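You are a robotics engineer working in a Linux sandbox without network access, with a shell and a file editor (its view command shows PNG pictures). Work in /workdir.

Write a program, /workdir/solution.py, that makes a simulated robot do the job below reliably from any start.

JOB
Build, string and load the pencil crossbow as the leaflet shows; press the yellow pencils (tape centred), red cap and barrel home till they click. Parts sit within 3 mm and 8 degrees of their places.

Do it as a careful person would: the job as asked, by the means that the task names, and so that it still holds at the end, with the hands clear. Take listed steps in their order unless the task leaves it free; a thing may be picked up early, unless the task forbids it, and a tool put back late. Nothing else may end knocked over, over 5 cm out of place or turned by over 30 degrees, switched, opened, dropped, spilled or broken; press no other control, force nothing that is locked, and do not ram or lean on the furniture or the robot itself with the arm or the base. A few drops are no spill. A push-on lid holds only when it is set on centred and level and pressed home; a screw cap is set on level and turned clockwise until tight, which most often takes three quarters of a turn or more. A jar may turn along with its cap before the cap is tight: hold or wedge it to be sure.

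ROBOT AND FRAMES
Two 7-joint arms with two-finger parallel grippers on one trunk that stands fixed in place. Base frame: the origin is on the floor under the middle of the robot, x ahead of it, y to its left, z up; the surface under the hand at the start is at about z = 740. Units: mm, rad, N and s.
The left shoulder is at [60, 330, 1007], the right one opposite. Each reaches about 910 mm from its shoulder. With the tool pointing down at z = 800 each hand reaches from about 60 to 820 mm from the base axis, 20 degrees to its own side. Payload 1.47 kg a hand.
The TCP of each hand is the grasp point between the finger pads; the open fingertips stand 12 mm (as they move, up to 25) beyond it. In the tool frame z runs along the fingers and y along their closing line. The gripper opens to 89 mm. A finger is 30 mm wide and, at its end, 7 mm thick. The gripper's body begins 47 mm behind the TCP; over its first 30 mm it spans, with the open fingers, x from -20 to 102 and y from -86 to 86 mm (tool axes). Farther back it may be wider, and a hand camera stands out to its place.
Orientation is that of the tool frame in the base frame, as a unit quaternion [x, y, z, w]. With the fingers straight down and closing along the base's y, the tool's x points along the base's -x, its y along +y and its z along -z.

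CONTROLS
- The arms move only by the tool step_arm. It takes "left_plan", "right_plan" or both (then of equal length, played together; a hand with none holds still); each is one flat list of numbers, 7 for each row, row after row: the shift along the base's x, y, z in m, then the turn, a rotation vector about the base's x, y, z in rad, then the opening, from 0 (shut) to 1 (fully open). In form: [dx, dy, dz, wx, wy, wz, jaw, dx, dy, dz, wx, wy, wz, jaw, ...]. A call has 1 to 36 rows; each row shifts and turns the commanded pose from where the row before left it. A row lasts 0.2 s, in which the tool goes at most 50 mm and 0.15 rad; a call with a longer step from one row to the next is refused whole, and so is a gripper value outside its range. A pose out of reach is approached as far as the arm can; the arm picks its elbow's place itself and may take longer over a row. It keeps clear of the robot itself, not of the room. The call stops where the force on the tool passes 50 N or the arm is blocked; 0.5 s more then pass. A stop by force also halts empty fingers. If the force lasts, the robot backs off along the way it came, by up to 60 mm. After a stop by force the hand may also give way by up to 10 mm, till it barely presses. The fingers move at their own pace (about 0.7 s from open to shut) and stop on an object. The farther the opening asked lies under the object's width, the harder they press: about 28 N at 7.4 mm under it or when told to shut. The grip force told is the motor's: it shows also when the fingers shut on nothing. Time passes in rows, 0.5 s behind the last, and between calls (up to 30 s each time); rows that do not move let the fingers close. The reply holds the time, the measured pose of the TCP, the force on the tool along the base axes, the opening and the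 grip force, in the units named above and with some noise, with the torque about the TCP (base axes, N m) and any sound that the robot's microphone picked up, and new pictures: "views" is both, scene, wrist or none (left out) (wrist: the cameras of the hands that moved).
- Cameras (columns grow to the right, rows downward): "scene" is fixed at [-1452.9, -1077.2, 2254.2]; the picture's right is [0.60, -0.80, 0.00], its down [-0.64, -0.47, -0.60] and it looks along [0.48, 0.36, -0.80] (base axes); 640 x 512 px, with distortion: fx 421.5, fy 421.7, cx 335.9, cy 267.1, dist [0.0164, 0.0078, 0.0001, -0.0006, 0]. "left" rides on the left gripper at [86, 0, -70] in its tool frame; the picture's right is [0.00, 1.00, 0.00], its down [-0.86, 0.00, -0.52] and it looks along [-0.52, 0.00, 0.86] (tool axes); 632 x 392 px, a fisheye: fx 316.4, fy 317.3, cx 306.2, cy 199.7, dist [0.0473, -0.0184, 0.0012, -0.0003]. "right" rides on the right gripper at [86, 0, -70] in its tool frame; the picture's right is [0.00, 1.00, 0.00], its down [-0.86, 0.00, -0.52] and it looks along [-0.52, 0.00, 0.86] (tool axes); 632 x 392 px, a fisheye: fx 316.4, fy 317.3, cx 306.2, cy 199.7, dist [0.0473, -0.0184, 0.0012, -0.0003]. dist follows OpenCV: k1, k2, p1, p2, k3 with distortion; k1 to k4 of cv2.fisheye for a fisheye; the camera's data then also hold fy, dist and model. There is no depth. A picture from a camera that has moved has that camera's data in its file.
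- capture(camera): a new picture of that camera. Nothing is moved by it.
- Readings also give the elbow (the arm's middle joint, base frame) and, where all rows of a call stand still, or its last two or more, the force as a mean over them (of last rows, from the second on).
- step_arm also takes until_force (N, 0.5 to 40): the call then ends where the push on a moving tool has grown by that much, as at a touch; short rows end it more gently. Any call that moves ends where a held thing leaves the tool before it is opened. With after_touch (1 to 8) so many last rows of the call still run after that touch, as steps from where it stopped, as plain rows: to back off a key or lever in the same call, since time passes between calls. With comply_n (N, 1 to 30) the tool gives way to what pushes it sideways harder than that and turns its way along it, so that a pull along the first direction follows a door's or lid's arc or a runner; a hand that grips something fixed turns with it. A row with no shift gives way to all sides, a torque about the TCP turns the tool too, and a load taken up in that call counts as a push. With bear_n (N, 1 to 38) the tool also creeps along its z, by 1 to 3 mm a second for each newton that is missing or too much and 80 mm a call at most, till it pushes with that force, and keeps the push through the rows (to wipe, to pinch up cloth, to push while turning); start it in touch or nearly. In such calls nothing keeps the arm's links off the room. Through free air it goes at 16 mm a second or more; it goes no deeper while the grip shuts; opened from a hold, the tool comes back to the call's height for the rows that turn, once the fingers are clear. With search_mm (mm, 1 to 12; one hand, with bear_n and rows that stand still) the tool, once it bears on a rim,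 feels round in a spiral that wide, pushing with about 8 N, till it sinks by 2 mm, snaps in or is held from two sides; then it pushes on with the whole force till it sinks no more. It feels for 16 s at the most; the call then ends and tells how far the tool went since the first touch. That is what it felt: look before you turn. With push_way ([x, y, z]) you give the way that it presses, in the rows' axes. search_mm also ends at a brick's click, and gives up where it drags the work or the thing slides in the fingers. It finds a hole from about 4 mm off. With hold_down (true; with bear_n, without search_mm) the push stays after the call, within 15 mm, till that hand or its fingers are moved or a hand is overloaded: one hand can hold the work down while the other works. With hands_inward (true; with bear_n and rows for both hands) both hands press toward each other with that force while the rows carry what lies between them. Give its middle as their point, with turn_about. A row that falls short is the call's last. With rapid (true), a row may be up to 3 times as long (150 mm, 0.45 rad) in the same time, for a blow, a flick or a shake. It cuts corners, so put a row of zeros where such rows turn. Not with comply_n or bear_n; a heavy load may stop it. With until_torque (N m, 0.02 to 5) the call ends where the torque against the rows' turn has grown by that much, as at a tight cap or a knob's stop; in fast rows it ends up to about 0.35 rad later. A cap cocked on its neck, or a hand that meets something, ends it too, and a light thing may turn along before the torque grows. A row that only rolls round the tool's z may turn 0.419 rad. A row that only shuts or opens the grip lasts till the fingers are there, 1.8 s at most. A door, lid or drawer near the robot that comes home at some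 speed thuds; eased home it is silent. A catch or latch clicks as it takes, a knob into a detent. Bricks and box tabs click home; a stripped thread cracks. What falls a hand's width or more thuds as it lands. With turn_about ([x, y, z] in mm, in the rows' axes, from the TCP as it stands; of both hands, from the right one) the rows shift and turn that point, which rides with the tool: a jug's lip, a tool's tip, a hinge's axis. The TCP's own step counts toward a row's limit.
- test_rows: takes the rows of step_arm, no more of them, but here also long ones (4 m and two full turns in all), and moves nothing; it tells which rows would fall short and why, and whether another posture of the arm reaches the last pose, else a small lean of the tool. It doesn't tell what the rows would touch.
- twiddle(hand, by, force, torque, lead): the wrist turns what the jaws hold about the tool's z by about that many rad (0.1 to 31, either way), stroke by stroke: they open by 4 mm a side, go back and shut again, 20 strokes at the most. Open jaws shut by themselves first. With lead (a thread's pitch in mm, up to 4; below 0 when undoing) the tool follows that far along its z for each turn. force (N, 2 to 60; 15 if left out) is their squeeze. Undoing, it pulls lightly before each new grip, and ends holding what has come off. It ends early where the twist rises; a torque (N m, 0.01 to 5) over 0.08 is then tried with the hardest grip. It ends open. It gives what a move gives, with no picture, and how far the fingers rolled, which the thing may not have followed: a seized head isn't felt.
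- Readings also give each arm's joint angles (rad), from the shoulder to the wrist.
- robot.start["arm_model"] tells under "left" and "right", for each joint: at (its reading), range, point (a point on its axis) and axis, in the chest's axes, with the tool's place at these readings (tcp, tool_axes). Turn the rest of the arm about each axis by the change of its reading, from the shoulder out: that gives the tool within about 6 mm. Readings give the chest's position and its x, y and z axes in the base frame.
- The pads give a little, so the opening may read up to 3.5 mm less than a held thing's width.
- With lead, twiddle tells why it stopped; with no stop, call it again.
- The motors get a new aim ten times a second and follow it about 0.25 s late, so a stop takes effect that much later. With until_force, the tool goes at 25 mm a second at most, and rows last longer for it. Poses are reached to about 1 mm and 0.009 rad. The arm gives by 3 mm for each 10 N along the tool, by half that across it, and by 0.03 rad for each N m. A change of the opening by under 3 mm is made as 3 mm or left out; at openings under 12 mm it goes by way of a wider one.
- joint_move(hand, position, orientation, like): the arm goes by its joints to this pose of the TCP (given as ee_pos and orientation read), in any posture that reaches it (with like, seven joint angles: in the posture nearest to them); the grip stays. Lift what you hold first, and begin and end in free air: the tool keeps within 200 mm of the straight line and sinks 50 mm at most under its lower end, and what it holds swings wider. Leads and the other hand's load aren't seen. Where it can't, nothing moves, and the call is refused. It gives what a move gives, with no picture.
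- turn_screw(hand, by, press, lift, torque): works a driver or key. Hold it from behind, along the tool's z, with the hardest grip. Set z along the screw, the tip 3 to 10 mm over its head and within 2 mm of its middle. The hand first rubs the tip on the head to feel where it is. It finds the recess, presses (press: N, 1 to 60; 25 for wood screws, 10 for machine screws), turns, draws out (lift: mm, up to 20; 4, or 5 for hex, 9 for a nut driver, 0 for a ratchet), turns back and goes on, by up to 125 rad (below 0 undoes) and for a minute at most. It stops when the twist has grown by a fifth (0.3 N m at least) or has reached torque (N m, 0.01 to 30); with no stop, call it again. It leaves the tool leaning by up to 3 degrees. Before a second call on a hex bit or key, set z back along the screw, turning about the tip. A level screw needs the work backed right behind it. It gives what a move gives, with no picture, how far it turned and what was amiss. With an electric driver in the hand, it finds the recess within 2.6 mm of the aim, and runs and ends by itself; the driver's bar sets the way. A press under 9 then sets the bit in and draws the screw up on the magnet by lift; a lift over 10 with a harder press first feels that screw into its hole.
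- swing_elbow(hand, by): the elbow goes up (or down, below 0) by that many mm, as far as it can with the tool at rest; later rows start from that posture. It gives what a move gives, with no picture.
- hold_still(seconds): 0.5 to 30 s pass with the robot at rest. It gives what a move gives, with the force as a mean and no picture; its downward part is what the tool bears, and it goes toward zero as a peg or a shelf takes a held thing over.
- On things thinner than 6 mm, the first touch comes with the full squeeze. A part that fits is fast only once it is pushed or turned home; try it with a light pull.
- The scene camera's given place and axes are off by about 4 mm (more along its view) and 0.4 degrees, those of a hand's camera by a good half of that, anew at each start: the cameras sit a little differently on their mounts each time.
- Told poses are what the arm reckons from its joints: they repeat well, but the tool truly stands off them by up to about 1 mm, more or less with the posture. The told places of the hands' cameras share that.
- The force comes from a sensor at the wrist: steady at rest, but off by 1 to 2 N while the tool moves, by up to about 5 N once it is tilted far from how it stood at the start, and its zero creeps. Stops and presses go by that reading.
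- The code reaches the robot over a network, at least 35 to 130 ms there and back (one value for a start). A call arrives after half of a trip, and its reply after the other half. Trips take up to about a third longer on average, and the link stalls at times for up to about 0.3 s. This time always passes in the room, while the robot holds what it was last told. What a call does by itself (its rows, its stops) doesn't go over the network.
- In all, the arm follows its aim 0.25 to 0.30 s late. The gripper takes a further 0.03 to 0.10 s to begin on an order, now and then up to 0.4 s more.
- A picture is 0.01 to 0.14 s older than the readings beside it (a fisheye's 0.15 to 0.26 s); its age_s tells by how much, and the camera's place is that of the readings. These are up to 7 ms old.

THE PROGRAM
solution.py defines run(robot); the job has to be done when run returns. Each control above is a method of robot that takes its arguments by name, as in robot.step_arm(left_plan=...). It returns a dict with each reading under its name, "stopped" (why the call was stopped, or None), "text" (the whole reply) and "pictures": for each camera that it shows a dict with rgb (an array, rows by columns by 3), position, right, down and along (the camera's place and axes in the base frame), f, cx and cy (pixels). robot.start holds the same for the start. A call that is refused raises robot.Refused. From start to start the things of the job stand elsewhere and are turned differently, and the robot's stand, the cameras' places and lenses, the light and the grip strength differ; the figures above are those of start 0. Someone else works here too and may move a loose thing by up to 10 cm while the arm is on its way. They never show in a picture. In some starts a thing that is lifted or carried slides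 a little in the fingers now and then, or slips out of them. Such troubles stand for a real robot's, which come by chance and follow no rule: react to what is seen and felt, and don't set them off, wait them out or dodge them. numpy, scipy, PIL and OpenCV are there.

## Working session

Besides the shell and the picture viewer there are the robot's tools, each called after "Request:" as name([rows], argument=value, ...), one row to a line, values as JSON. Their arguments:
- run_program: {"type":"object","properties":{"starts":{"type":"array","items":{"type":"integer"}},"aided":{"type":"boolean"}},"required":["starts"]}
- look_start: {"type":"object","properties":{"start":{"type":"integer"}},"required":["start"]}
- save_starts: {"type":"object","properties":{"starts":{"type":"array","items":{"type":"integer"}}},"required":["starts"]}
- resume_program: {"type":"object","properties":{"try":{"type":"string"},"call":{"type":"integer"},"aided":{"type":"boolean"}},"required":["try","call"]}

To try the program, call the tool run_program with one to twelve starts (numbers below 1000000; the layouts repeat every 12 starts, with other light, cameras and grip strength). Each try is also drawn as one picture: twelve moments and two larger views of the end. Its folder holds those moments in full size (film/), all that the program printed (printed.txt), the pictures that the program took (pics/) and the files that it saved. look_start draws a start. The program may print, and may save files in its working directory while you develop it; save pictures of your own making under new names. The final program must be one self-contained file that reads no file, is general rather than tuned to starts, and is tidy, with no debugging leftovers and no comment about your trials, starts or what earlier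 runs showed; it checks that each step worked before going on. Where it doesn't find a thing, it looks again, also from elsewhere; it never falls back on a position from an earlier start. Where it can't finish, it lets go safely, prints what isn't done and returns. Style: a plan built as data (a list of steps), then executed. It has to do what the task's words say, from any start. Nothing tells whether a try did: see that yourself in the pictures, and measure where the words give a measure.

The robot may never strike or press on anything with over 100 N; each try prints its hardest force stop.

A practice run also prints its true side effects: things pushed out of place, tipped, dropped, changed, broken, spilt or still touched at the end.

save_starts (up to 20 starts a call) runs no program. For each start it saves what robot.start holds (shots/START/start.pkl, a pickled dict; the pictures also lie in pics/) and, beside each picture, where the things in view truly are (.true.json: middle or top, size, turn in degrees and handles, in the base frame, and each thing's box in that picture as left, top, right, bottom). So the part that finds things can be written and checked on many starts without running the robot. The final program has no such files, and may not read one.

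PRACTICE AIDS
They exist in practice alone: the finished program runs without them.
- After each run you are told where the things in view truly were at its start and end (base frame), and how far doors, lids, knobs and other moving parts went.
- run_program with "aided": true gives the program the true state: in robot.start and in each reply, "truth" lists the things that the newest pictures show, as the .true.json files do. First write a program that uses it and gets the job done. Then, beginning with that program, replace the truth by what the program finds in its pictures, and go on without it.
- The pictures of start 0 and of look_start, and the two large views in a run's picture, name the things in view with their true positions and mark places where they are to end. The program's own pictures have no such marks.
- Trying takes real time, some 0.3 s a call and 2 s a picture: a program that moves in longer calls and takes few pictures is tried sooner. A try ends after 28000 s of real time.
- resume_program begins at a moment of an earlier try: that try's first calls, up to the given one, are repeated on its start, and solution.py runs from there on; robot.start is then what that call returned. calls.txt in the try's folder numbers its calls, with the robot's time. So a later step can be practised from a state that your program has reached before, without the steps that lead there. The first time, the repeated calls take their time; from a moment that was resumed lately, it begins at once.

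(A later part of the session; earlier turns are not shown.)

```bash
cd /workdir; cat src/c_*.py src/d_*.py
```

```text
# ---------------------------------------------------------------- cameras

class Mount:
    """Where a hand's camera sits, with the errors found by calibration."""

    # shift and turn on the hand, focal length, principal point, offset of the arm's reckoning
    SPREAD = np.array([2.5] * 3 + [0.005] * 3 + [0.004, 2.5, 2.5] + [0.6] * 3)

    def __init__(self, tool, picture):
        self.told = inverse(tool) @ camera_pose(picture)
        self.error = np.zeros(12)
        self.wood = np.array([0.03, -0.25])

    def place(self):
        return nudged(self.told, self.error[:6])

    def true_tool(self, reading):
        return shift(*self.error[9:]) @ reading

    def reading_for(self, tool):
        return shift(*-self.error[9:]) @ tool


def camera_pose(picture):
    axes = np.array([picture["right"], picture["down"], picture["along"]], float).T
    return pose(Rotation.from_matrix(axes).as_matrix(), picture["position"])


class View:
    """One picture of a hand camera."""

    SPREAD = np.array([0.35] * 3 + [0.0015] * 3)

    def __init__(self, hand, mount, picture, tcp, opening):
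        self.hand, self.mount, self.opening = hand, mount, opening
        self.rgb = np.ascontiguousarray(picture["rgb"])
        self.smooth = cv2.GaussianBlur(255 * (self.rgb.astype(np.float32) / 255) ** 1.6, (0, 0), 0.7)
        self.size = np.array(self.rgb.shape[1::-1])
        self.focal = np.array([picture["f"], picture["fy"]])
        self.middle = np.array([picture["cx"], picture["cy"]])
        self.dist = np.array(picture["dist"], float)
        self.reading = pose(camera_pose(picture)[:3, :3] @ mount.told[:3, :3].T, tcp)
        self.error = np.zeros(6)
        self.maps = {}

    def tool(self):
        return nudged(self.mount.true_tool(self.reading), self.error)

    def camera(self):
        return self.tool() @ self.mount.place()

    def eye(self):
        return self.camera()[:3, 3]

    def bend(self, theta):
        t, k = theta * theta, self.dist
        return 1 + t * (k[0] + t * (k[1] + t * (k[2] + t * k[3])))

    def project(self, points):
        q = apply(inverse(self.camera()), points)
        r = np.maximum(np.hypot(q[..., 0], q[..., 1]), 1e-9)
        theta = np.arctan2(r, q[..., 2])
        lens = self.mount.error[6:9]
        scale = theta * self.bend(np.minimum(theta, 1.4)) / r * (1 + lens[0])
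        return self.middle + lens[1:] + self.focal * q[..., :2] * scale[..., None]

    def rays(self, pixels):
        lens = self.mount.error[6:9]
        xy = (np.asarray(pixels, float) - self.middle - lens[1:]) / self.focal / (1 + lens[0])
        d = np.maximum(np.linalg.norm(xy, axis=-1), 1e-9)
        theta = d
        for _ in range(5):
            theta = d / self.bend(theta)
        q = np.concatenate([xy * (np.sin(theta) / d)[..., None], np.cos(theta)[..., None]], -1)
        return q @ self.camera()[:3, :3].T

    def at_height(self, pixels, z):
        d, eye = self.rays(pixels), self.eye()
        return eye + d * ((z - eye[2]) / np.minimum(d[..., 2], -1e-3))[..., None]

    def inside(self, pixels, margin=4):
        near_middle = np.linalg.norm((pixels - self.middle) / self.focal, axis=-1) < 1.08
        return ((pixels > margin) & (pixels < self.size - 1 - margin)).all(-1) & near_middle


def sample(image, pixels):
    m = np.asarray(pixels, np.float32)
    flat = m.reshape(-1, 2)
    count = len(flat)
    flat = np.resize(flat, (-(-max(count, 1) // 256), 256, 2)) if count else np.zeros((1, 256, 2), np.float32)
    out = cv2.remap(image, flat, None, cv2.INTER_LINEAR, borderMode=cv2.BORDER_REPLICATE)
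    return out.reshape((-1,) + image.shape[2:])[:count].reshape(m.shape[:-1] + image.shape[2:])


# ---------------------------------------------------------------- fitting models to edges

LOOSE = np.array([30.0] * 3 + [0.5] * 3)
BLUR_SPREAD = 0.25  # pixels by which blur and shading may swell or shrink an outline


class Body:
    """A shape at a pose: in the base frame, or in a tool's frame where a hand is named.

    spread says how far a fit may move it, in its own axes; None leaves it where it is.
    """

    def __init__(self, shape, T, spread=None, hand=None, colour=None):
        self.shape, self.T, self.hand, self.colour = shape, T, hand, colour
        self.spread = None if spread is None else np.array(spread, float)
        self.score = self.support = self.swell = self.agreement = self.merit = 0.0

    def middle(self):
        return apply(self.T, self.shape.centre)

    def heights(self):
        z = self.shape.corners @ self.T[2, :3] + self.T[2, 3]
        return z.min(), z.max()

    def seen_at(self, view):
        if self.hand is None:
            return self.T
        return view.tool() @ self.T if self.hand == view.hand else None


def in_line(eye, a, size_a, b, size_b):
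    """Whether two balls may overlap as seen from the eye."""
    widths = [np.degrees(np.arcsin(size / d)) if size < d else 180
              for size, d in ((size_a, np.linalg.norm(a - eye)), (size_b, np.linalg.norm(b - eye)))]
    return angle(a - eye, b - eye) < sum(widths)


def visible_edges(view, body, others, most=None):
    """Indices of the body's edge samples that the view shows, and which of them lie on its outline."""
    T, s, eye = body.seen_at(view), body.shape, view.eye()
    local = apply(inverse(T), eye)
    to_eye = unit(local - s.points)
    f1, f2 = (to_eye * s.n1).sum(1), (to_eye * s.n2).sum(1)
    outline = (f1 * f2 < 0) & ~s.hollow
    index = np.flatnonzero((outline | s.sharp & (np.maximum(f1, f2) > 0)) & view.inside(view.project(apply(T, s.points))))
    index = index[::1 + len(index) // (most or 9999)]
    index = index[~s.hides(s.points[index], local)]
    for other in others:
        O = None if other is body else other.seen_at(view)
        if O is not None and len(index) and in_line(eye, apply(T, s.centre), s.radius, apply(O, other.shape.centre), other.shape.radius):
            back = inverse(O)
            index = index[~other.shape.hides(apply(back @ T, s.points[index]), apply(back, eye))]
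    return index, outline[index]


def find_edges(view, pixels, normals, reach, likeness=None, outward=None):
    """Looks across each expected edge. Gives the offset of the edge found, and how much it counts."""
    steps = np.arange(-reach - 1, reach + 1.01, 0.5)
    line = pixels[:, None] + normals[:, None] * steps[:, None]
    side = np.c_[-normals[:, 1], normals[:, 0]][:, None]
    profile = sum(sample(view.smooth, line + k * side) for k in (-1.5, 0, 1.5)) / 3
    slope = np.linalg.norm(profile[:, 2:] - profile[:, :-2], axis=2)
    contrast = 0.65 * slope / (profile[:, 1:-1].mean(2) + 20)
    peak = (slope[:, 1:-1] >= slope[:, 2:]) & (slope[:, 1:-1] >= slope[:, :-2])
    worth = peak * np.sqrt(contrast[:, 1:-1]) * np.exp(-0.5 * (steps[2:-2] / (0.7 * reach)) ** 2)
    if likeness is not None:
        out = (normals * outward[:, None] * 2.0)[:, None]
        within, beyond = sample(likeness, line[:, 2:-2] - out), sample(likeness, line[:, 2:-2] + out)
        agrees = np.where(outward[:, None] != 0, 0.15 + 0.5 * within + np.clip(within - beyond, 0, 1), 0.3 + within)
        worth = worth * agrees
    row, j = np.arange(len(pixels)), worth.argmax(1) + 1
    a, b, c = slope[row, j - 1], slope[row, j], slope[row, j + 1]
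    offset = steps[j + 1] + 0.5 * np.clip(0.5 * (a - c) / np.minimum(a - 2 * b + c, -1e-6), -1, 1)
    return offset, np.clip((contrast[row, j] - 0.015) / 0.05, 0, 1) * (worth.max(1) > 0)


def expected_edges(view, body, others, most=None):
    """The body's edge samples in the picture: indices, pixels, normals, outward sides, and shares of a full sample."""
    index, outline = visible_edges(view, body, others, most)
    T, s = body.seen_at(view), body.shape
    points = s.points[index]
    pixels, along, out = view.project(apply(T, [points, points + 0.1 * s.along[index], points + 0.1 * (s.n1 + s.n2)[index]]))
    along = along - pixels
    normals = unit(np.c_[-along[:, 1], along[:, 0]])
    outward = np.sign(((out - pixels) * normals).sum(1)) * outline
    share = np.linalg.norm(along, axis=1) / (0.1 * view.focal[0]) * np.linalg.norm(apply(T, points) - view.eye(), axis=1)
    return index, pixels, normals, outward, np.clip(share, 0, 1)


def measure(view, body, others, reach):
    """As expected_edges, but with the pixels at which edges were found, and with their weights."""
    index, pixels, normals, outward, share = expected_edges(view, body, others)
    if not len(index):
        return None
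    likeness = colour_map(view, body.colour) if body.colour in HUES else None
    offset, weight = find_edges(view, pixels, normals, reach, likeness, outward)
    return index, pixels + normals * offset[:, None], normals, outward, weight, share


def edge_field(view, colour, blur):
    """Blurred edge strength by doubled direction, and the gradient of the colour's likeness."""
    if (colour, blur) not in view.maps:
        gx, gy = (cv2.Sobel(view.smooth, -1, *d, scale=0.125) / (view.smooth.mean(2, keepdims=True) + 20) for d in ((1, 0), (0, 1)))
        doubled = np.dstack([(gx * gx - gy * gy).sum(2), 2 * (gx * gy).sum(2)])
        power = np.linalg.norm(doubled, axis=2, keepdims=True)
        like = colour_map(view, colour) if colour in HUES else np.zeros(view.rgb.shape[:2], np.float32)
        field = np.dstack([doubled / (power + 0.05 ** 2)] + [cv2.Sobel(like, -1, *d, scale=0.5) for d in ((1, 0), (0, 1))])
        view.maps[colour, blur] = cv2.GaussianBlur(field, (0, 0), blur) * blur / 1.5
    return view.maps[colour, blur]


def align(body, views, shifts, screens=(), most=120, blur=1.5):
    """Moves the body by that one of the shifts (outer axes) with which its edges agree best. Gives the agreement."""
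    votes, total = np.zeros(len(shifts)), 1e-6
    for view in views:
        _, pixels, n, outward, share = expected_edges(view, body, list(screens) + own_fingers(view, [body]), most)
        centre = apply(body.seen_at(view), body.shape.centre)
        moves = shifts if body.hand is None else shifts @ view.tool()[:3, :3].T
        field = sample(edge_field(view, body.colour, blur), pixels + (view.project(centre + moves) - view.project(centre))[:, None])
        wanted = np.c_[n[:, 0] ** 2 - n[:, 1] ** 2, 2 * n[:, 0] * n[:, 1], -n * outward[:, None]] * share[:, None]
        votes += field.reshape(len(shifts), -1) @ wanted.ravel()
        total += share.sum()
    votes = votes / total - 0.001 * np.linalg.norm(shifts, axis=1)
    body.T = shift(*shifts[votes.argmax()]) @ body.T
    return votes.max()


def grid(*spans, step=1.0):
    return np.array(list(itertools.product(*[step * np.arange(-round(s / step), round(s / step) + 1) for s in spans])))


def own_fingers(view, bodies):
    """The fingers of the view's hand as a screen, unless they are among the bodies."""
    shape = fingers(view.opening)
    return [] if any(b.shape is shape and b.hand == view.hand for b in bodies) else [Body(shape, np.eye(4), hand=view.hand)]


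def fit(bodies, views, reaches=(6, 4, 2.5, 1.5), screens=(), calibrate=False, settle=True):
    """Moves the bodies, and the views a little, until the models lie on the pictures' edges.

    screens are bodies that only hide things. Each body's score is the share of its edges that were found.
    """
    slots, spreads = {}, []
    mounts = list({id(v.mount): v.mount for v in views}.values()) if calibrate else []
    movers = [b for b in bodies if b.spread is not None]
    for thing in movers + (list(views) if settle else []) + mounts:
        slots[id(thing)] = len(spreads)
        spreads += list(thing.spread) + [BLUR_SPREAD] if isinstance(thing, Body) else list(thing.SPREAD)
    prior = 1 / np.array(spreads) ** 2
    starts = {id(b): b.T for b in movers}
    everything = list(bodies) + list(screens)
    for reach in reaches:
        found = []
        for view in views:
            others = everything + own_fingers(view, bodies)
            found += [(view, b, measure(view, b, others, reach)) for b in bodies if b.seen_at(view) is not None]
        found = [f for f in found if f[2] is not None]
        for tolerance in (max(0.6, reach / 2), max(0.5, reach / 4)):
            state = np.zeros(len(prior))
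            for b in movers:
                state[slots[id(b)]:][:7] = np.r_[twist_between(np.eye(4), inverse(starts[id(b)]) @ b.T), b.swell]
            for thing in (list(views) if settle else []) + mounts:
                state[slots[id(thing)]:][:len(thing.error)] = thing.error
            H, g = np.diag(prior), prior * state
            tally = {id(b): np.array([0.0, 1e-6]) for b in bodies}
            for view, body, (index, pixels, normals, outward, weight, share) in found:
                residual, columns, J = linearise(view, body, index, pixels, normals, outward, slots)
                w = weight * share / (1 + (residual / tolerance) ** 2) ** 2
                H[np.ix_(columns, columns)] += J.T @ (J * w[:, None])
                g[columns] += J.T @ (residual * w)
                tally[id(body)] += (weight * share * np.exp(-0.5 * (residual / 0.7) ** 2)).sum(), share.sum()
            step = -np.linalg.solve(H, g)
            for b in movers:
                b.T = b.T @ nudged(np.eye(4), step[slots[id(b)]:][:6])
                b.swell += step[slots[id(b)] + 6]
            for thing in (list(views) if settle else []) + mounts:
                thing.error = thing.error + step[slots[id(thing)]:][:len(thing.error)]
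    for b in bodies:
        b.score, b.support = tally[id(b)][0] / tally[id(b)][1], tally[id(b)][1]
    return bodies[0]


def linearise(view, body, index, pixels, normals, outward, slots):
    """Residuals in pixels, and their derivatives by the unknowns that have a slot."""
    T, tool = body.seen_at(view), view.tool()
    X = apply(T, body.shape.points[index])
    probe = view.project(X + 0.01 * np.vstack([np.zeros(3), np.eye(3)])[:, None])
    residual = ((probe[0] - pixels) * normals).sum(1) + body.swell * outward
    g = ((probe[1:] - probe[0]) * normals).sum(2).T / 0.01
    free = float(body.hand is None)
    columns, blocks = [], [np.zeros((len(X), 0))]

    def add(thing, *parts):
        if id(thing) in slots:
            blocks.extend(parts)
            columns.extend(slots[id(thing)] + np.arange(sum(p.shape[1] for p in parts)))

    add(body, g @ T[:3, :3], np.cross(X - T[:3, 3], g) @ T[:3, :3], outward[:, None])
    add(view, -g * free, -np.cross(X - tool[:3, 3], g) * free)
    add(view.mount, -g @ tool[:3, :3], -np.cross(X - view.eye(), g) @ tool[:3, :3],
        ((probe[0] - view.middle) * normals).sum(1, keepdims=True), normals, -g * free)
    return residual, np.array(columns, int), np.hstack(blocks)


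def calibrate(jig, views):
    """Finds the errors of the cameras, and the jig's pose, from pictures of the jig and the open fingers."""
    for view in views:
        alone = Body(jig.shape, jig.T, (8, 8, 8, 0.02, 0.02, 0.02))
        align(alone, [view], grid(14, 14, 0), most=400)
        fit([alone], [view], (6, 5, 4, 3, 2), settle=False)
< truncated lines 305-367 >
...15, 0.04)
        else:
            stands_out = np.maximum(ramp(relief(view), 0.05, 0.15), 0.6 * ramp(-relief(view), 0.12, 0.3))
            like = stands_out * ramp(np.linalg.norm(tint - [-0.06, 0.06], axis=2), 0.14, 0.08)
        view.maps[colour] = like.astype(np.float32)
    return view.maps[colour]


def outline_mask(view, pieces, T, margin):
    """1 in the picture where convex pieces stand, and for a margin of pixels around them."""
    mask = np.zeros(view.rgb.shape[:2], np.uint8)
    for piece in pieces:
        pixels = view.project(apply(T, ((piece[:, None] + piece) / 2).reshape(-1, 3)))
        cv2.fillConvexPoly(mask, cv2.convexHull(np.clip(pixels, -2000, 2000).round().astype(np.int32)), 1)
    return cv2.dilate(mask, np.ones((2 * margin + 1,) * 2))


def finger_mask(view):
    """1 where the hand stands in its camera's way."""
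    if "fingers" not in view.maps:
        outline = zip(view.opening / 2 + np.array([0, 12, 0, 45]), fingertip(view.opening) - np.array([0, 0, 60, 60]))
        pieces = mirrored([np.array([[x, y, z] for y, z in outline for x in (-18, 18)])], 1)
        view.maps["fingers"] = outline_mask(view, pieces, view.tool(), 4)
    return view.maps["fingers"]


def shows(view, point, margin=15):
    pixel = view.project(point)
    return bool(view.inside(pixel, margin)) and not sample(finger_mask(view), pixel)


# ---------------------------------------------------------------- searching the table

CELL = 3.0
BOARDS = ("jig", "rack", "tray")
AREA = (150, 960, -560, 700)


def unexplained(view, colour, known):
    """A colour's likeness, less what known bodies account for. Of a board, these are its edges and its rests."""
    mask = np.zeros(view.rgb.shape[:2], np.uint8)
    for body in [body for body in known if body.seen_at(view) is not None]:
        board = body.kind in BOARDS
        mask |= outline_mask(view, body.shape.pieces[board:], body.seen_at(view), 4)
        if board:
            slab = body.shape.pieces[0]
            for a, b, _, _ in faces_and_edges(slab)[1]:
                line = view.project(apply(body.T, np.linspace(slab[a], slab[b], 16)))
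                cv2.polylines(mask, [np.clip(line, -2000, 2000).round().astype(np.int32)], False, 1, 6)
    return cv2.GaussianBlur(colour_map(view, colour) * (1 - np.float32(0.8) * mask), (0, 0), 2 if colour == "rough" else 0.3)


def atlas(views, colour, height, area, known):
    """A colour's likeness on a level plane over the table, as a mean over the views."""
    x, y = np.meshgrid(np.arange(*area[:2], CELL), np.arange(*area[2:], CELL), indexing="ij")
    points = np.dstack([x, y, np.full(x.shape, TABLE + height)])
    total, weights = np.zeros(x.shape), np.full(x.shape, 1e-3)
    for view in views:
        pixels = view.project(points)
        weight = view.inside(pixels) * (1 - sample(finger_mask(view), pixels)) * unit(view.eye() - points)[..., 2] ** 3
        total += weight * sample(unexplained(view, colour, known), pixels)
        weights += weight
    return (total / weights).astype(np.float32)


def match(views, probes, yaws, area=AREA, count=4, spacing=20.0, known=()):
    """The places and yaws on the table at which a pattern fits best, as (score, pose).

    Each probe is a colour, a height, points (x, y) and a weight: below 0 where the colour should be lacking.
    """
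    margin = int(max(np.linalg.norm(p[2], axis=1).max() for p in probes) / CELL) + 2
    maps = {}
    for colour, height, _, _ in probes:
        if (colour, height) not in maps:
            maps[colour, height] = np.pad(atlas(views, colour, height, area, known), margin)
    rows, columns = np.array(next(iter(maps.values())).shape) - 2 * margin
    best, best_yaw = np.full((rows, columns), -9, np.float32), np.zeros((rows, columns))
    for yaw in yaws:
        score = np.zeros_like(best)
        for colour, height, points, weight in probes:
            part = np.zeros_like(best)
            for i, j in margin + np.round(np.array(points) @ turn(EZ, yaw)[:2, :2].T / CELL).astype(int):
                part += maps[colour, height][i:i + rows, j:j + columns]
            score += part * (weight / len(points))
        best_yaw[score > best] = yaw
        best = np.maximum(best, score)
    found = []
    for _ in range(count):
        i, j = np.unravel_index(best.argmax(), best.shape)
        found.append((float(best[i, j]), shift(area[0] + CELL * i, area[2] + CELL * j, TABLE) @ turn(EZ, best_yaw[i, j])))
        cv2.circle(best, (int(j), int(i)), int(spacing / CELL), -9, -1)
    return found


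def rim(x0, x1, y0, y1, inset, count=8):
    corners = np.array([(x0 + inset, y0 + inset), (x1 - inset, y0 + inset), (x1 - inset, y1 - inset), (x0 + inset, y1 - inset)])
    return np.vstack([np.linspace(a, b, count, endpoint=False) for a, b in zip(corners, np.roll(corners, -1, 0))])


def wooden(height, *limits):
    return [("wood", height, rim(*limits, 6), 1), ("wood", height, rim(*limits, -9), -1)]


def lattice(xs, ys):
    return np.array(list(itertools.product(xs, ys)), float)


PATTERNS = {
    "jig": wooden(26, -165, 75, -87.5, 87.5) + [
        ("brown", 58, [(32, 0), (48, 0), (-14, 0), (0, 14), (0, -14), (0, 34), (0, -34), (-86, 6), (-86, -6)], 1)],
    "rack": wooden(BOARD, -110, 110, -150, 150) + [
        ("brown", 19, [(x + s * 6, y) for x, y, _, _ in RACK_RESTS for s in (-1, 1)], 1),
        ("green", 25, lattice([0, 40], [-60, 10, 80]), 0.4), ("yellow", 25, lattice([-80, -40], [-60, -15, 35, 80]), 0.4)],
    "tray": wooden(BOARD, -110, 110, -150, 150) + [("brown", 19, [r[:2] for r in TRAY_RESTS], 0.3)],
    "leaflet": [("print", z, lattice([z * 147 / 264], np.linspace(-190, 190, 12)), 0.33) for z in (0, 50, 110)] + [
        ("print", z, lattice([z * 147 / 264], [-235, 235]), -0.1) for z in (0, 50, 110)] + [
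        ("print", 0, lattice([-16, -24], np.linspace(-190, 190, 12)), -0.7)],
}


ON_TABLE = (30, 30, 0.01, 1e-4, 1e-4, 0.2)
LEVEL = (30, 30, 30, 1e-4, 1e-4, 0.5)
ON_AXIS = (30, 30, 30, 1e-3, 0.1, 0.1)
COLOURS = {"saddle": "blue", "cap": "red", "tip": "orange", "yellow": "yellow", "green": "green", "barrel": "black",
           "band": "rough", "peg": "rough", "dart": "pale"}
RODS = ("yellow", "green", "barrel", "dart")
LEAST_SCORE = collections.defaultdict(lambda: 0.45, peg=0.33, dart=0.4)


class Part(Body):
    """A body of a known kind."""

    def __init__(self, kind, T, spread=None, hand=None):
        super().__init__(SHAPES[kind], T, spread, hand, COLOURS.get(kind))
        self.kind = kind

    def spot(self):
        return self.T @ shift(*anchor(self.kind))

    def convincing(self):
        return self.score > LEAST_SCORE[self.kind]


def anchor(kind):
    """The point of a part at which its pattern is sighted."""
    return SHAPES[kind].centre if kind in ("peg", "dart") else SHAPES[kind].weight_centre


def ring(radius, count=12):
    return radius * np.array([[np.cos(a), np.sin(a)] for a in 2 * np.pi * np.arange(count) / count])


def part_pattern(kind, z):
    """The probes for a part whose middle is at a height, and the yaws to try."""
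    colour = COLOURS[kind]
    if kind == "peg":
        return [(colour, z, lattice(range(-33, 34, 6), [-6, 0, 6]), 1), (colour, z, rim(-54, 54, -28, 28, 0, 5), -0.5)], range(0, 180, 10)
    if kind not in RODS:
        inner, outer = {"saddle": (9, 28), "cap": (11, 48), "tip": (6, 36), "band": (10, 26)}[kind]
        return [(colour, z, np.vstack([ring(inner, 8), ring(inner / 2, 4)]), 1), (colour, z, ring(outer), -1)], [0]
    half = {"yellow": 84, "green": 84, "barrel": 37, "dart": 32}[kind]
    along = np.linspace(-half, half, 15)
    probes = [(colour, z, lattice(along[np.abs(along) > 15] if kind == "yellow" else along, [0]), 1),
              (colour, z, lattice(along, [-10, 10]), -1)]
    if kind == "dart":
        return probes + [("pink", z, lattice([36, 40, 44], [-2, 2]), 1.5)], range(0, 360, 3)
    return probes + [(colour, z, lattice([-half - 12, half + 12], [0]), -0.3)], np.arange(0, 180, 3 if half < 50 else 1.5)


@functools.lru_cache(None)
def resting_attitudes(kind):
    """The ways in which a part can lie on a level top."""
    shape = SHAPES[kind]
    hull, ups = ConvexHull(shape.corners), []
    for corners, plane in zip(shape.corners[hull.simplices], hull.equations):
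        foot = shape.weight_centre - (plane[:3] @ shape.weight_centre + plane[3]) * plane[:3]
        if (np.linalg.lstsq(np.vstack([corners.T, np.ones(3)]), np.r_[foot, 1], rcond=None)[0] > -0.02).all():
            ups += [-plane[:3]] * all(angle(-plane[:3], S[:3, :3] @ up) > 10 for up in ups for S in SYMMETRIES[kind])
    return [pose(Rotation.align_vectors([EZ], [up])[0].as_matrix()) for up in ups]


def attitudes(kind, spot, thorough):
    """Orientations from which to look for a part."""
    if kind in RODS:
        slopes = (0, 5, -5, 10, -10, 16, -16, 24, -24) if thorough else (0,)
        return [turn(EZ, heading(spot[:3, 0]) + yaw) @ turn(EY, slope) for yaw in (0, -2, 2) for slope in slopes]
    span = {"saddle": 90, "band": 180}.get(kind, 360)
    resting = [turn(EZ, yaw) @ R for R in resting_attitudes(kind) for yaw in range(0, span if R[2, 2] > 0.9 else 360, 12)]
    leaning = [turn(EZ, yaw + way) @ turn(EX, 20) @ turn(EZ, -way) for yaw in range(0, span, 12) for way in range(0, 360, 60)]
    any_way = [pose(R) for R in Rotation.random(900 * (kind == "tip"), random_state=1).as_matrix()]
    return resting + (leaning + any_way) * thorough


def gap(a, b, limit):
    """How far apart two bodies are, up to a limit; below 0 where they overlap."""
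    if np.linalg.norm(a.middle() - b.middle()) < a.shape.radius + b.shape.radius + limit:
        for one, other in ((a, b), (b, a)):
            points = apply(inverse(other.T) @ one.T, one.shape.skin)
            points = points[(np.abs(points - other.shape.centre) < other.shape.half + limit).all(1)]
            if len(points):
                limit = min(limit, -other.shape.depth(points).max())
    return limit


def clearance(body, others, limit):
    """How far a body is from the table and from other bodies, up to a limit."""
    low = body.heights()[0]
    limit = min(limit, low - TABLE)
    for other in others:
        if other.heights()[1] > low - limit:
            limit = gap(body, other, limit)
    return limit


def judge(part, place, views, screens):
    """Rates a fitted pose by its edges, by the colour that it covers and by whether the part could lie so."""
    part.agreement = align(part, views, np.zeros((1, 3)), screens, most=None, blur=0.8)
    part.merit = part.score + part.agreement
    if part.kind not in RODS:
        free = clearance(part, screens, 15)
        part.merit -= 0.2 * max(-free - 1.5, 0) + 0.02 * max(free - 2, 0)
        for view in views if part.colour in HUES else []:
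            mask = outline_mask(view, part.shape.pieces, part.T, 0)
            near = outline_mask(view, [place + box(*[-0.9 * part.shape.radius, 0.9 * part.shape.radius] * 3)], np.eye(4), 0)
            like = colour_map(view, part.colour)
            part.merit += (like * mask).sum() / (np.maximum(like * near, mask).sum() + 1) / len(views)
    return part


def levelled(part):
    """The nearest pose in which a part stands upright, if there is one within 25 degrees."""
    up = max((part.T[:3, :3] @ S[:3, 2] for S in SYMMETRIES[part.kind]), key=lambda up: up[2])
    if part.kind in RODS or angle(up, EZ) > 25:
        return None
    return nudged(part.T, np.r_[0, 0, 0, unit(np.cross(up, EZ)) * np.radians(angle(up, EZ))])


def recognise(kind, spot, views, screens, thorough):
    """The best fitting pose of a part that was sighted at a spot."""
    shape, place, seeds, fits = SHAPES[kind], spot[:3, 3], [], []
    scale = np.mean([v.focal[0] / np.linalg.norm(v.eye() - place) for v in views])
    shifts = grid(*{"peg": (14, 8, 8), "cap": (10, 6, 6)}.get(kind, (6, 6, 6)), step=2)

    def refine(T, spread=ON_AXIS if kind in RODS else LOOSE):
        part = Part(kind, T, spread)
        align(part, views, grid(3, 3, 3), screens)
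        fits.append(judge(fit([part], views, (max(2.5 * scale, 3), 3, 2, 1.5), screens, settle=False), place, views, screens))

    for R in attitudes(kind, spot, thorough):
        part = Part(kind, shift(*place) @ R @ shift(*-anchor(kind)))
        moves = apply(R, shifts)
        moves[:, 2] = np.maximum(moves[:, 2], TABLE - 2 - part.heights()[0])
        seeds.append((align(part, views, moves, most=None if kind in RODS else 100, blur=max(1.5, round(1.2 * scale))), part.T))
    for _, T in sorted(seeds, key=lambda seed: -seed[0])[:12 if thorough and kind not in RODS else 4]:
        refine(T)
    if kind == "tip":
        best = max(fits, key=lambda part: part.merit).T
        for yaw, flip in itertools.product((0, 90, 180, 270), (0, 180)):
            refine(best @ turn(EZ, yaw) @ turn(EX, flip))
    for part in sorted(fits, key=lambda part: -part.merit)[:3]:
        if levelled(part) is not None:
            refine(levelled(part), LEVEL)
            fits[-1].merit += 0.06 if part.colour == "rough" else 0.015
    return max(fits, key=lambda part: part.merit)


def sight(kind, views, area, known, heights, count=1):
    """The spots within an area that look most like a part, known bodies apart."""
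    masks = [b for b in known if COLOURS[kind] in ("rough", "black") or b.kind not in BOARDS]
    masks += [Part("label", b.T) for b in masks if b.kind in ("rack", "tray")]
    matches = [(score, raised(T, z)) for z in heights for score, T in match(views, *part_pattern(kind, z), area, count, 32, masks)]
    spots = []
    for score, T in sorted(matches, key=lambda m: -m[0]):
        if score > 0.2 and all(np.linalg.norm((T - other)[:2, 3]) > 28 for other in spots):
            log("      sight", kind, round(score, 2), T[:3, 3])
            spots.append(T)
    return spots[:count]


def identify(kind, spots, views, known, thorough):
    """The best fit of a part at any of the spots, or None where no view shows them."""
    fits = []
    for spot in spots:
        near = sorted((v for v in views if shows(v, spot[:3, 3])), key=lambda v: np.linalg.norm(v.eye() - spot[:3, 3]))[:3]
        if near:
            fits.append(recognise(kind, spot, near, known, thorough))
            log("      fit", kind, fits[-1].middle(), "tilt", round(angle(fits[-1].T[:3, 2], EZ)), np.array([fits[-1].score, fits[-1].agreement, fits[-1].merit]))
    return max(fits, key=lambda part: part.merit if thorough else part.agreement, default=None)


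def find_furniture(kind, views, taken):
    """The jig, a board or the leaflet, in pictures of the whole table."""
    for _, T in match(views, PATTERNS[kind], range(-45, 46, 2) if kind == "leaflet" else range(0, 360, 3), spacing=60):
        body = Part(kind, T, ON_TABLE)
        if all(np.linalg.norm(body.middle() - other.middle()) > 150 for other in taken):
            return fit([body], views, (12, 8, 5, 3) if kind == "jig" else (6, 4, 3, 2), taken, settle=False)
    raise Failure(f"the {kind} was not found")
```

```bash
cd /workdir; tail -n 12 src/c_fit.py; head -n 58 src/d_find.py; cat src/e_arm.py
```

```text
def calibrate(jig, views):
    """Finds the errors of the cameras, and the jig's pose, from pictures of the jig and the open fingers."""
    for view in views:
        alone = Body(jig.shape, jig.T, (8, 8, 8, 0.02, 0.02, 0.02))
        align(alone, [view], grid(14, 14, 0), most=400)
        fit([alone], [view], (6, 5, 4, 3, 2), settle=False)
        view.error = twist_between(view.mount.true_tool(view.reading), jig.T @ inverse(alone.T) @ view.tool())
    fit([jig], views, (2, 2, 2), calibrate=True)
    hands = [Body(fingers(v.opening), np.eye(4), hand=v.hand) for v in {v.hand: v for v in views}.values()]
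    return fit([jig] + hands, views, (6, 4, 3, 2, 1.5), calibrate=True)
# ---------------------------------------------------------------- colours

# Colours are logs of red and blue over green, counted from those of the wooden boards.
HUES = {"green": (-0.73, -0.31), "blue": (-0.57, 0.76), "orange": (0.43, -0.57), "pink": (0.32, 0.25),
        "yellow": (0.08, -0.68), "red": (0.84, 0.11)}
BROWN, GREY = (0.19, -0.12), (-0.11, 0.14)


def chroma(view):
    if "chroma" not in view.maps:
        logs = np.log(cv2.GaussianBlur(view.rgb.astype(np.float32), (0, 0), 0.8) + 4)
        view.maps["chroma"] = np.dstack([logs[..., 0] - logs[..., 1], logs[..., 2] - logs[..., 1], logs.mean(2)])
    return view.maps["chroma"]


def learn_wood(views):
    """Finds the colour that the boards have in the pictures of one camera."""
    pixels = np.vstack([chroma(v)[::3, ::3].reshape(-1, 3) for v in views])
    pixels, mount = pixels[pixels[:, 2] > np.percentile(pixels[:, 2], 60), :2], views[0].mount
    for width in (0.07, 0.06, 0.05, 0.04, 0.03, 0.03, 0.03):
        weight = np.exp(-0.5 * (((pixels - mount.wood) / width) ** 2).sum(1))
        mount.wood = weight @ pixels / weight.sum()


def ramp(x, low, high):
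    return np.clip((x - low) / (high - low), 0, 1)


def relief(view):
    """How much brighter each pixel is than those around it, with boards and table brought to one level."""
    if "relief" not in view.maps:
        blueness = np.clip((chroma(view)[..., :2] - view.mount.wood) @ unit(GREY) / np.linalg.norm(GREY), 0, 1.3)
        level = chroma(view)[..., 2] + 0.24 * cv2.GaussianBlur(blueness, (0, 0), 1.0)
        around = cv2.medianBlur(np.clip(80 * (level - 2.8), 0, 255).astype(np.uint8), 81) / 80 + 2.806
        view.maps["relief"] = level - around
    return view.maps["relief"]


def colour_map(view, colour):
    """How much each pixel looks like the colour, from 0 to 1."""
    if colour not in view.maps:
        tint, light = chroma(view)[..., :2] - view.mount.wood, chroma(view)[..., 2]
        if colour in HUES:
            size, way = np.linalg.norm(HUES[colour]), unit(HUES[colour])
            along, across = tint @ way, tint @ [-way[1], way[0]]
            like = ramp(along / size, 0.3, 0.6) * np.exp(-(across / (0.06 + 0.25 * np.abs(along))) ** 2)
        elif colour == "wood":
            like = np.exp(-0.5 * (tint ** 2).sum(2) / 0.055 ** 2)
        elif colour == "brown":
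            like = np.exp(-0.5 * ((tint - BROWN) ** 2).sum(2) / 0.09 ** 2) * ramp(-relief(view), 0, 0.2)
        elif colour == "black":
            like = ramp(-relief(view), 0.4, 0.8) * ramp(tint @ unit(BROWN), 0.15, 0.05)
        elif colour == "rough":
            slope = np.sqrt(sum(cv2.Sobel(chroma(view) * np.float32([1.5, 1.5, 1]), -1, *d, scale=0.125) ** 2 for d in ((1, 0), (0, 1))).sum(2))
            vivid = cv2.dilate(ramp(np.linalg.norm(tint - [-0.05, 0.05], axis=2), 0.2, 0.35), np.ones((7, 7)))
            like = ramp(slope, 0.018, 0.04) * (1 - vivid)
        elif colour == "print":
            fine = light - cv2.GaussianBlur(light, (0, 0), 3)
# ---------------------------------------------------------------- moving the arms

FULL_OPENING = 89.0
SHOULDER = {"left": np.array([60.0, 330.0, 1007.0]), "right": np.array([60.0, -330.0, 1007.0])}
PARK = {"left": shift(300, 440, 1060) @ turn(EZ, 180) @ DOWN, "right": shift(300, -440, 1060) @ turn(EZ, 180) @ DOWN}
WRIST, REACH = 247.0, 730.0


def stance(T):
    """A tool pose as place, lean from the vertical (a rotation vector) and yaw."""
    axis = np.cross(-EZ, T[:3, 2])
    lean = unit(axis) * np.arctan2(np.linalg.norm(axis), -T[2, 2])
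    return np.r_[T[:3, 3], lean, heading(-rotation(-lean) @ T[:3, 0])]


def from_stance(s):
    return pose(rotation(s[3:6]), s[:3]) @ turn(EZ, s[6]) @ DOWN


def leaning(yaw, toward, degrees):
    """A tool orientation whose fingers point some degrees off the vertical, toward a heading."""
    return turn(EZ, toward) @ turn(EY, -degrees) @ turn(EZ, yaw - toward) @ DOWN


def between(stances, mm, rad):
    """Poses along straight legs through the stances, no farther apart than the given steps."""
    poses = []
    for a, b in zip(stances, stances[1:]):
        d = b - a
        turning = np.hypot(np.linalg.norm(d[3:6]), np.radians(d[6]) * (1 + 0.3 * np.linalg.norm(a[3:6] + b[3:6])))
        count = int(np.ceil(max(np.linalg.norm(d[:3]) / mm, turning / rad, 1e-3)))
        poses += [from_stance(a + d * (k + 1) / count) for k in range(count)]
    return poses


class Chain:
    """An arm's joints, for choosing postures with the elbow up and room left in every joint."""

    def __init__(self, start, hand):
        self.hand, model = hand, start["arm_model"][hand]
        chest = pose(np.array(start["chest axes"], float).T, start["chest position"])
        self.at, self.range = np.array(model["at"]), np.array(model["range"])
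        self.points, self.axes = apply(chest, model["point"]), unit(np.array(model["axis"]) @ chest[:3, :3].T)
        self.tool = chest @ pose(Rotation.from_matrix(np.array(model["tool_axes"]).T).as_matrix(), model["tcp"])

    def forward(self, joints):
        """The tool's pose, and the joints' points and axes."""
        T, points, axes = np.eye(4), [], []
        for point, axis, change in zip(self.points, self.axes, joints - self.at):
            points.append(apply(T, point))
            axes.append(T[:3, :3] @ axis)
            R = rotation(axis * change)
            T = T @ pose(R, point - R @ point)
        return T @ self.tool, np.array(points), np.array(axes)

    def links(self, joints):
        """Points along the arm from the elbow to the hand."""
        T, points, _ = self.forward(joints)
        line = [points[3], points[5], apply(T, [0, 0, -WRIST]), points[6]]
        return np.vstack([np.linspace(a, b, 10) for a, b in zip(line, line[1:])])

    def posture(self, target):
        """Elbow-up joint angles for a tool pose, or None where it lies at or beyond the arm's limits."""
        offset = apply(target, [0, 0, -WRIST]) - SHOULDER[self.hand]
        if np.linalg.norm(offset) > REACH:
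            return None
        side = -1 if self.hand == "left" else 1
        joints, free = np.array([side * np.radians(heading(offset)), 0.2, 0, 2, 0, 1, 0]), [0, 1, 3, 4, 5, 6]
        for _ in range(30):
            T, points, axes = self.forward(joints)
            miss = twist_between(T, target) * [1, 1, 1, 300, 300, 300]
            if np.linalg.norm(miss) < 0.5:
                joints[6] = np.radians(wrap(np.degrees(joints[6])))
                spare = np.ptp(self.range, axis=1) / 2 - np.abs(joints - self.range.mean(1))
                return joints if joints[3] > 0.3 and abs(joints[5]) > 0.2 and spare.min() > 0.15 else None
            J = np.hstack([np.cross(axes, T[:3, 3] - points), 300 * axes])[free].T
            step = np.linalg.solve(J.T @ J + 30 * np.eye(6), J.T @ miss)
            joints[free] += step / max(1, np.abs(step).max() / 0.5)
        return None


class Arm:
    """One arm with its gripper and camera. Poses are the tool's true ones, as far as they are known."""

    def __init__(self, rig, hand):
        self.rig, self.hand = rig, hand
        self.mount = Mount(self.reading(), rig.robot.start["pictures"][hand])
        self.chain = Chain(rig.robot.start, hand)
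        self.jaw = FULL_OPENING
        self.load, self.width = None, 0.0

    def read(self, name):
        return np.array(self.rig.reply[f"{self.hand}_{name}"], float)

    def reading(self):
        return pose(Rotation.from_quat(self.read("orientation")).as_matrix(), self.read("ee_pos"))

    def tool(self):
        return self.mount.true_tool(self.reading())

    def opening(self):
        return float(self.read("opening"))

    def force(self):
        return self.read("contact_force")

    def joints(self):
        return self.read("joint angles")

    def bearing(self, point):
        return heading(point - SHOULDER[self.hand])

    def stances(self, targets):
        """The stances from here through the targets, each yaw taken the way that the last joint can go."""
        side = 1 if self.hand == "left" else -1
        path = [stance(self.tool())]
        middle = path[0][6] - self.bearing(path[0][:3]) - side * np.degrees(self.joints()[6])
        for T in targets:
            s = stance(T)
            centre = middle + self.bearing(s[:3])
            short = path[-1][6] + wrap(s[6] - path[-1][6])
            s[6] = short if abs(short - path[-1][6]) < 12 or abs(short - centre) < 180 else centre + wrap(s[6] - centre)
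            path.append(s)
        return path

    def row(self, twist):
        return np.r_[twist[:3] / 1000, twist[3:], self.jaw / FULL_OPENING]

    def rows(self, poses):
        return [self.row(twist_between(a, b)) for a, b in zip([self.tool()] + poses, poses)]

    def still(self, count):
        return [self.row(np.zeros(6))] * count

    def plan(self, rows):
        return {self.hand + "_plan": [float(x) for row in rows for x in row]}

    def reaches(self, targets):
        """Whether the arm can go through all the targets from where it is."""
        rows = self.rows(between(self.stances(targets), 150, 0.45))
        try:
            return "every row is in reach" in self.rig.robot.test_rows(**self.plan(rows[:36]))["text"]
        except self.rig.robot.Refused:
            return False

    def play(self, rows, **options):
        """Sends rows. Gives the reason why they were stopped, if they were."""
        for k in range(0, len(rows), 36):
            self.rig.take(self.rig.robot.step_arm(**self.plan(rows[k:k + 36]), **options))
            if self.rig.reply["stopped"]:
                break
        return self.rig.reply["stopped"]

    def move(self, *targets, mm=45.0, rad=0.135, rest=0, **options):
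        return self.play(self.rows(between(self.stances(targets), mm, rad)) + self.still(rest), **options)

    def swing(self, T, joints):
        """Goes to a pose in free air by the joints. Tells whether it got there."""
        told = self.mount.reading_for(T)
        try:
            self.rig.take(self.rig.robot.joint_move(
                hand=self.hand, position=told[:3, 3].tolist(), like=joints.tolist(),
                orientation=Rotation.from_matrix(told[:3, :3]).as_quat().tolist()))
        except self.rig.robot.Refused as refusal:
            log("   refused", refusal)
            return False
        return self.at(T)

    def at(self, T):
        distance, degrees = apart(self.tool(), T)
        return distance < 6 and degrees < 4

    def settle(self, target, within=0.25):
        """Creeps up to a nearby pose until the readings agree with it."""
        for _ in range(4):
            if max(apart(self.tool(), target)) < within:
                break
            self.move(target, mm=10, rest=1)

    def lift(self, by, **options):
        return self.move(raised(self.tool(), by), mm=15, **options)

    def feel(self):
        self.play(self.still(3))
        return self.force()

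    def set_jaw(self, opening):
        if opening != self.jaw:
            self.jaw = opening
            self.play(self.still(2))

    def look(self):
        picture = self.rig.robot.capture(camera=self.hand)["pictures"][self.hand]
        return View(self.hand, self.mount, picture, self.read("ee_pos"), self.opening())


class Rig:
    """The robot, its last readings and the clicks that it has heard."""

    def __init__(self, robot):
        self.robot, self.reply, self.clicks = robot, robot.start, 0
        self.arms = {hand: Arm(self, hand) for hand in HANDS}

    def take(self, reply):
        self.reply = reply
        self.clicks += any(word in str(reply.get("heard")) for word in ("snap", "click"))

    def other(self, arm):
        return self.arms["left" if arm.hand == "right" else "right"]
```

```bash
cd /workdir; cat src/f_cell.py
```

```text
# ---------------------------------------------------------------- knowing the table, and getting about over it

# x, y, z and yaw of the hands' views of the whole table
SURVEY = {"left": [(330, 400, 990, 36), (560, 400, 1045, 32), (560, 130, 1045, 2), (330, 130, 990, 0)],
          "right": [(330, -340, 990, -26), (560, -340, 1045, -25), (560, -100, 1045, 0), (330, -80, 990, 0)]}
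# Views of one point: turn and lean of the hand, then the point's polar angle, side angle and distance from the camera
CALIBRATION = [(0, 0, 20, 0, 200), (0, 25, 25, 0, 170), (55, 0, 30, 20, 150), (115, 0, 35, -15, 150), (175, 0, 35, 10, 150)]
CLOSE_UP = [(0, 0, 18, -28, 165), (0, 0, 18, 28, 165), (0, 0, 40, 0, 165)]
ROD_VIEWS = [(0, 0, 24, -22, 195), (0, 0, 24, 22, 195)]
CHECK_VIEWS = [(0, 0, 22, -25, 160), (0, 0, 22, 25, 160)]
SEARCH_ORDER = ("saddle", "cap", "tip", "yellow", "green", "barrel", "dart", "peg", "band")
SLIDING = (5, 5, 0.01, 1e-4, 1e-4, 0.04)


def around(point, reach):
    return point[0] - reach, point[0] + reach, point[1] - reach, point[1] + reach


def lifted(hand, T, z):
    """A tool pose brought up to a height, and in toward the shoulder as far as the arm's reach asks."""
    T = raised(T, max(z - T[2, 3], 0))
    wrist = apply(T, [0, 0, -WRIST]) - SHOULDER[hand]
    excess = np.linalg.norm(wrist[:2]) - np.sqrt(max((REACH - 8) ** 2 - wrist[2] ** 2, 0))
    return shift(*-unit(wrist[:2]) * max(excess, 0)) @ T


class Cell:
    """What is known of the things on the table: the furniture, the loose parts and those that are built in."""

    def __init__(self, robot, kinds):
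        self.rig = Rig(robot)
        self.arms = self.rig.arms
        self.kinds = kinds
        self.furniture, self.built, self.loose = {}, {}, []
        self.decoys, self.spoilt = [], []
        self.surveys = self.misses = self.attempt = self.clicks = 0
        self.holder = None

    def bodies(self, without=()):
        return [b for b in [*self.furniture.values(), *self.built.values(), *self.loose] if b not in without]

    def jig(self):
        return self.furniture["jig"].T

    def move_furniture(self, kind, T):
        log("      moved", kind, rel(self.furniture[kind].T, T))
        for part in self.built.values() if kind == "jig" else ():
            part.T = T @ inverse(self.jig()) @ part.T
        self.furniture[kind].T = T

    # ------------------------------------------------------------ free room

    def room(self, arm, T, opening, limit=12.0, load=None, without=(), alone=False):
        """How far the hand at a pose, with its load, is from all else, up to a limit. Alone, it has no other hand to mind."""
        obstacles, other = self.bodies(without), self.rig.other(arm)
        if not alone:
            obstacles += [Body(shape, other.tool()) for shape in hand_shapes(other.opening())]
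        for mover in [Body(shape, T) for shape in hand_shapes(opening)] + ([Body(load.shape, T @ load.T)] if load else []):
            limit = clearance(mover, obstacles, limit)
            if limit < 0:
                break
        return limit

    def free(self, arm, poses, margin):
        """Whether the hand can go through poses, keeping as much of a margin as it has at their ends."""
        def room(T):
            return self.room(arm, T, arm.opening(), margin, arm.load)

        least = min(room(arm.tool()), max(room(poses[-1]), 1.0)) - 1
        return all(room(T) > least for T in poses)

    # ------------------------------------------------------------ travel

    def follow(self, arm, path, **pace):
        """Goes along straight legs, if they are free and in reach. Tells whether it got to their end."""
        if not self.free(arm, between(arm.stances(path), 12, 0.1), 14) or not arm.reaches(path):
            return False
        arm.move(*path, rest=2, **pace)
        self.check_load(arm)
        return arm.at(path[-1])

    def glide(self, arm, target):
        here = arm.tool()
        near = apart(here, target)[0] < 200
        low = max(here[2, 3], target[2, 3], TABLE + 80)
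        paths = [[lifted(arm.hand, here, z), lifted(arm.hand, target, z), target] for z in low + np.array([0, 20, 40, 70, 110])]
        return any(self.follow(arm, path) for path in [[target]] * bool(near) + paths)

    def swing(self, arm, target):
        for z in TABLE + np.array([140, 210, 290]):
            start, end = lifted(arm.hand, arm.tool(), z), lifted(arm.hand, target, z)
            joints = arm.chain.posture(end)
            if joints is None:
                continue
            if not arm.at(start):
                arm.move(start)
                self.check_load(arm)
            if self.free(arm, [arm.chain.forward(q)[0] for q in np.linspace(arm.joints(), joints, 40)], 25):
                arrived = arm.swing(end, joints)
                self.check_load(arm)
                if arrived:
                    return self.follow(arm, [target])
        return False

    def travel(self, arm, target, opening=None):
        """Takes a hand through free air to a pose: by the joints where it is far, but low down with a load."""
        other = self.rig.other(arm)
        if self.holder is None and target is not PARK[arm.hand]:
            self.park(other)
        if opening is not None and opening < arm.jaw and self.room(arm, arm.tool(), opening) > 3:
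            arm.set_jaw(opening)
        distance, degrees = apart(arm.tool(), target)
        ways = [self.glide, self.swing] if arm.load or distance < 250 and degrees < 45 else [self.swing, self.glide]
        if not any(way(arm, target) for way in ways):
            log("   no direct way", stance(arm.tool()), stance(target))
            if not self.swing(arm, PARK[arm.hand]) or not any(way(arm, target) for way in ways):
                raise Failure(f"the {arm.hand} hand found no way to its aim")
        if opening is not None:
            arm.set_jaw(opening)

    def park(self, arm):
        if not arm.at(PARK[arm.hand]):
            self.travel(arm, PARK[arm.hand])

    def check_load(self, arm):
        """Where the load has left the fingers, notes where to look for it."""
        if arm.load and arm.opening() < 0.5 * arm.width:
            part, arm.load = Part(arm.load.kind, arm.tool() @ arm.load.T), None
            part.T = raised(part.T, TABLE + 15 - part.middle()[2])
            self.loose.append(part)
            raise Failure(f"the {part.kind} slipped out of the fingers")

    # ------------------------------------------------------------ looking

    def viewpoint(self, arm, point, yaw, lean, polar, side, distance):
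        """A tool pose that is free and in reach, from which the camera sees a point as nearly as it can the way asked."""
        ray = unit([-np.sin(np.radians(polar)), np.tan(np.radians(side)), np.cos(np.radians(polar))])
        for farther, more in sorted(itertools.product((0, 20, 45), (0, 10, 20, 30)), key=sum):
            R = leaning(yaw, arm.bearing(point), lean + more)
            T = shift(*point - apply(R, arm.mount.place()[:3, 3] + (distance + farther) * ray)) @ R
            if self.room(arm, T, FULL_OPENING, 16) > 15 and arm.chain.posture(T) is not None:
                return T
        return None

    def inspect(self, arm, point, wishes, yaws=None):
        """Pictures of a point. After a miss they are taken from another side."""
        if self.holder is None:
            self.park(self.rig.other(arm))
        side = 1 if arm.hand == "left" else -1
        if yaws is None:
            yaws = [arm.bearing(point) + 180 + a for a in np.roll([0, 110, -110, 55, -55, 150, -150], -self.misses)]
            if np.linalg.norm(arm.tool()[:3, 3] - point) < 150 and self.misses % 2 == 0:
                yaws.insert(0, stance(arm.tool())[6])
        choices = ([self.viewpoint(arm, point, yaw + side * wish[0], *wish[1:]) for wish in wishes] for yaw in yaws)
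        best = []
        for poses in choices:
            best = max(best, [T for T in poses if T is not None], key=len)
            if len(best) == len(wishes):
                break
        if not best:
            raise Failure("a place can't be seen from anywhere")
        views = []
        for T in best:
            self.travel(arm, T, FULL_OPENING)
            views.append(arm.look())
        return views

    def refit(self, kind, views, screens=(), reach=3):
        """Finds a piece of furniture again near where it was. Tells whether it was there."""
        known = self.furniture[kind]
        body, screens = Part(kind, known.T, SLIDING), self.bodies([known]) + list(screens)
        align(body, views, grid(reach, reach, 0), screens, most=400)
        fit([body], views, (4, 3, 2, 1.5), screens)
        log("      refit", kind, round(body.score, 2), round(body.support))
        if body.score > 0.42 and body.support > 80:
            self.move_furniture(kind, body.T)
            return True
        return False

    def survey(self):
        """Looks over the whole table, and finds the furniture and all parts that aren't built in."""
        views = []
        for hand, places in SURVEY.items():
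            for x, y, z, yaw in places:
                self.travel(self.arms[hand], shift(x, y, z) @ turn(EZ, yaw) @ DOWN, FULL_OPENING)
                views.append(self.arms[hand].look())
            learn_wood(views[-len(places):])
        self.loose = []
        for kind in BOARDS + ("leaflet",):
            if kind not in self.furniture:
                self.furniture[kind] = find_furniture(kind, views, self.bodies())
                log("   furniture", kind, self.furniture[kind].middle(), round(heading(self.furniture[kind].T[:3, 0]), 1), round(self.furniture[kind].score, 2))
            elif kind in BOARDS and not self.refit(kind, views, reach=8):
                self.move_furniture(kind, find_furniture(kind, views, [b for b in self.furniture.values() if b.kind != kind]).T)
        if not self.surveys:
            self.calibrate()
            for kind in BOARDS[1:]:
                self.refit(kind, views)
        self.spot_parts(views)
        self.surveys += 1

    def calibrate(self):
        point, views = apply(self.jig(), [-10, 0, 55]), []
        for hand, side in (("right", -1), ("left", 1)):
            arm = self.arms[hand]
            views += self.inspect(arm, point, CALIBRATION, [arm.bearing(point) + side * a for a in (30, 50, 75)])
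        jig = calibrate(Part("jig", self.jig(), ON_TABLE), views)
        log("   calibrated", round(jig.score, 2), [arm.mount.error for arm in self.arms.values()])
        if not jig.convincing():
            self.furniture = {}
            raise Failure("the jig was not made out")
        self.move_furniture("jig", jig.T)

    def spot_parts(self, views):
        corners = np.vstack([apply(self.furniture[kind].T, SHAPES[kind].corners) for kind in BOARDS])
        (x0, y0, _), (x1, y1, _) = corners.min(0), corners.max(0)
        area = AREA if self.surveys > 1 else (x0 - 15, x1 + 200, y0 - 130, y1 + 60)
        for kind in SEARCH_ORDER:
            usual = 25 if kind in RODS else 17
            heights = (usual, 5, 33, 45, 57, 69) if self.surveys else (usual,)
            for _ in range(self.kinds.count(kind) - sum(part.kind == kind for part in self.built.values())):
                known = self.bodies() + [d for d in self.decoys if d.kind == kind][-2:]
                spots = sight(kind, views, area, known, heights, 5 if kind == "peg" else 1)
                part = identify(kind, spots, views, self.bodies(), False)
                self.loose += [part] if part else []

    def make_out(self, guess, views, reach):
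        """The part at or near a guess in close pictures, or None."""
        known, spot = self.bodies([guess]) + [arm.load for arm in self.arms.values() if arm.load], guess.spot()
        spots = sight(guess.kind, views, around(spot[:3, 3], reach), known, range(5, 76, 7))
        if guess.colour == "rough" and not (spots and apart(spots[0], spot)[0] < 5):
            spots.append(spot)
        part = identify(guess.kind, spots, views, known, True)
        return fit([part], views, (2, 1.5), known) if part and part.convincing() else None

    def study(self, guess, arm):
        """Takes a close look at a loose part, and at those next to it. Gives the part as it truly lies, or None."""
        for _ in range(3):
            views = self.inspect(arm, guess.middle(), ROD_VIEWS if guess.kind in RODS else CLOSE_UP)
            for kind in BOARDS:
                if gap(guess, self.furniture[kind], 40) < 40:
                    self.refit(kind, views)
            part = self.make_out(guess, views, 18) or self.make_out(guess, views, 140)
            self.loose.remove(guess)
            if part is None:
                self.decoys.append(guess)
                self.misses += 1
                return None
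            self.loose.append(part)
            if np.linalg.norm(part.middle() - guess.middle()) < 30:
                break
            guess = part
        for k, other in enumerate(self.loose):
            if other is not part and gap(part, other, 26) < 26:
                self.loose[k] = self.make_out(other, views, 12) or other
        log("   studied", part.kind, part.middle(), "tilt", round(angle(part.T[:3, 2], EZ), 1), "yaw", round(heading(part.T[:3, 0]), 1), round(part.score, 2), TRUTH(part))
        return part

    def locate(self, kind, hands, near):
        """A loose part of a kind, freshly studied: the one nearest to a point."""
        for _ in range(7):
            guesses = [part for part in self.loose if part.kind == kind]
            if not guesses:
                self.survey()
                continue
            guess = min(guesses, key=lambda part: np.linalg.norm(part.middle() - near))
            part = self.study(guess, self.handiest(guess.middle(), hands))
            if part:
                return part
        raise Failure(f"no {kind} was found")

    def handiest(self, point, hands=HANDS):
        """The arm that reaches a point best, those named being preferred."""
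        return self.arms[min(HANDS, key=lambda h: np.linalg.norm((point - SHOULDER[h])[:2]) - 250 * (h in hands))]
```

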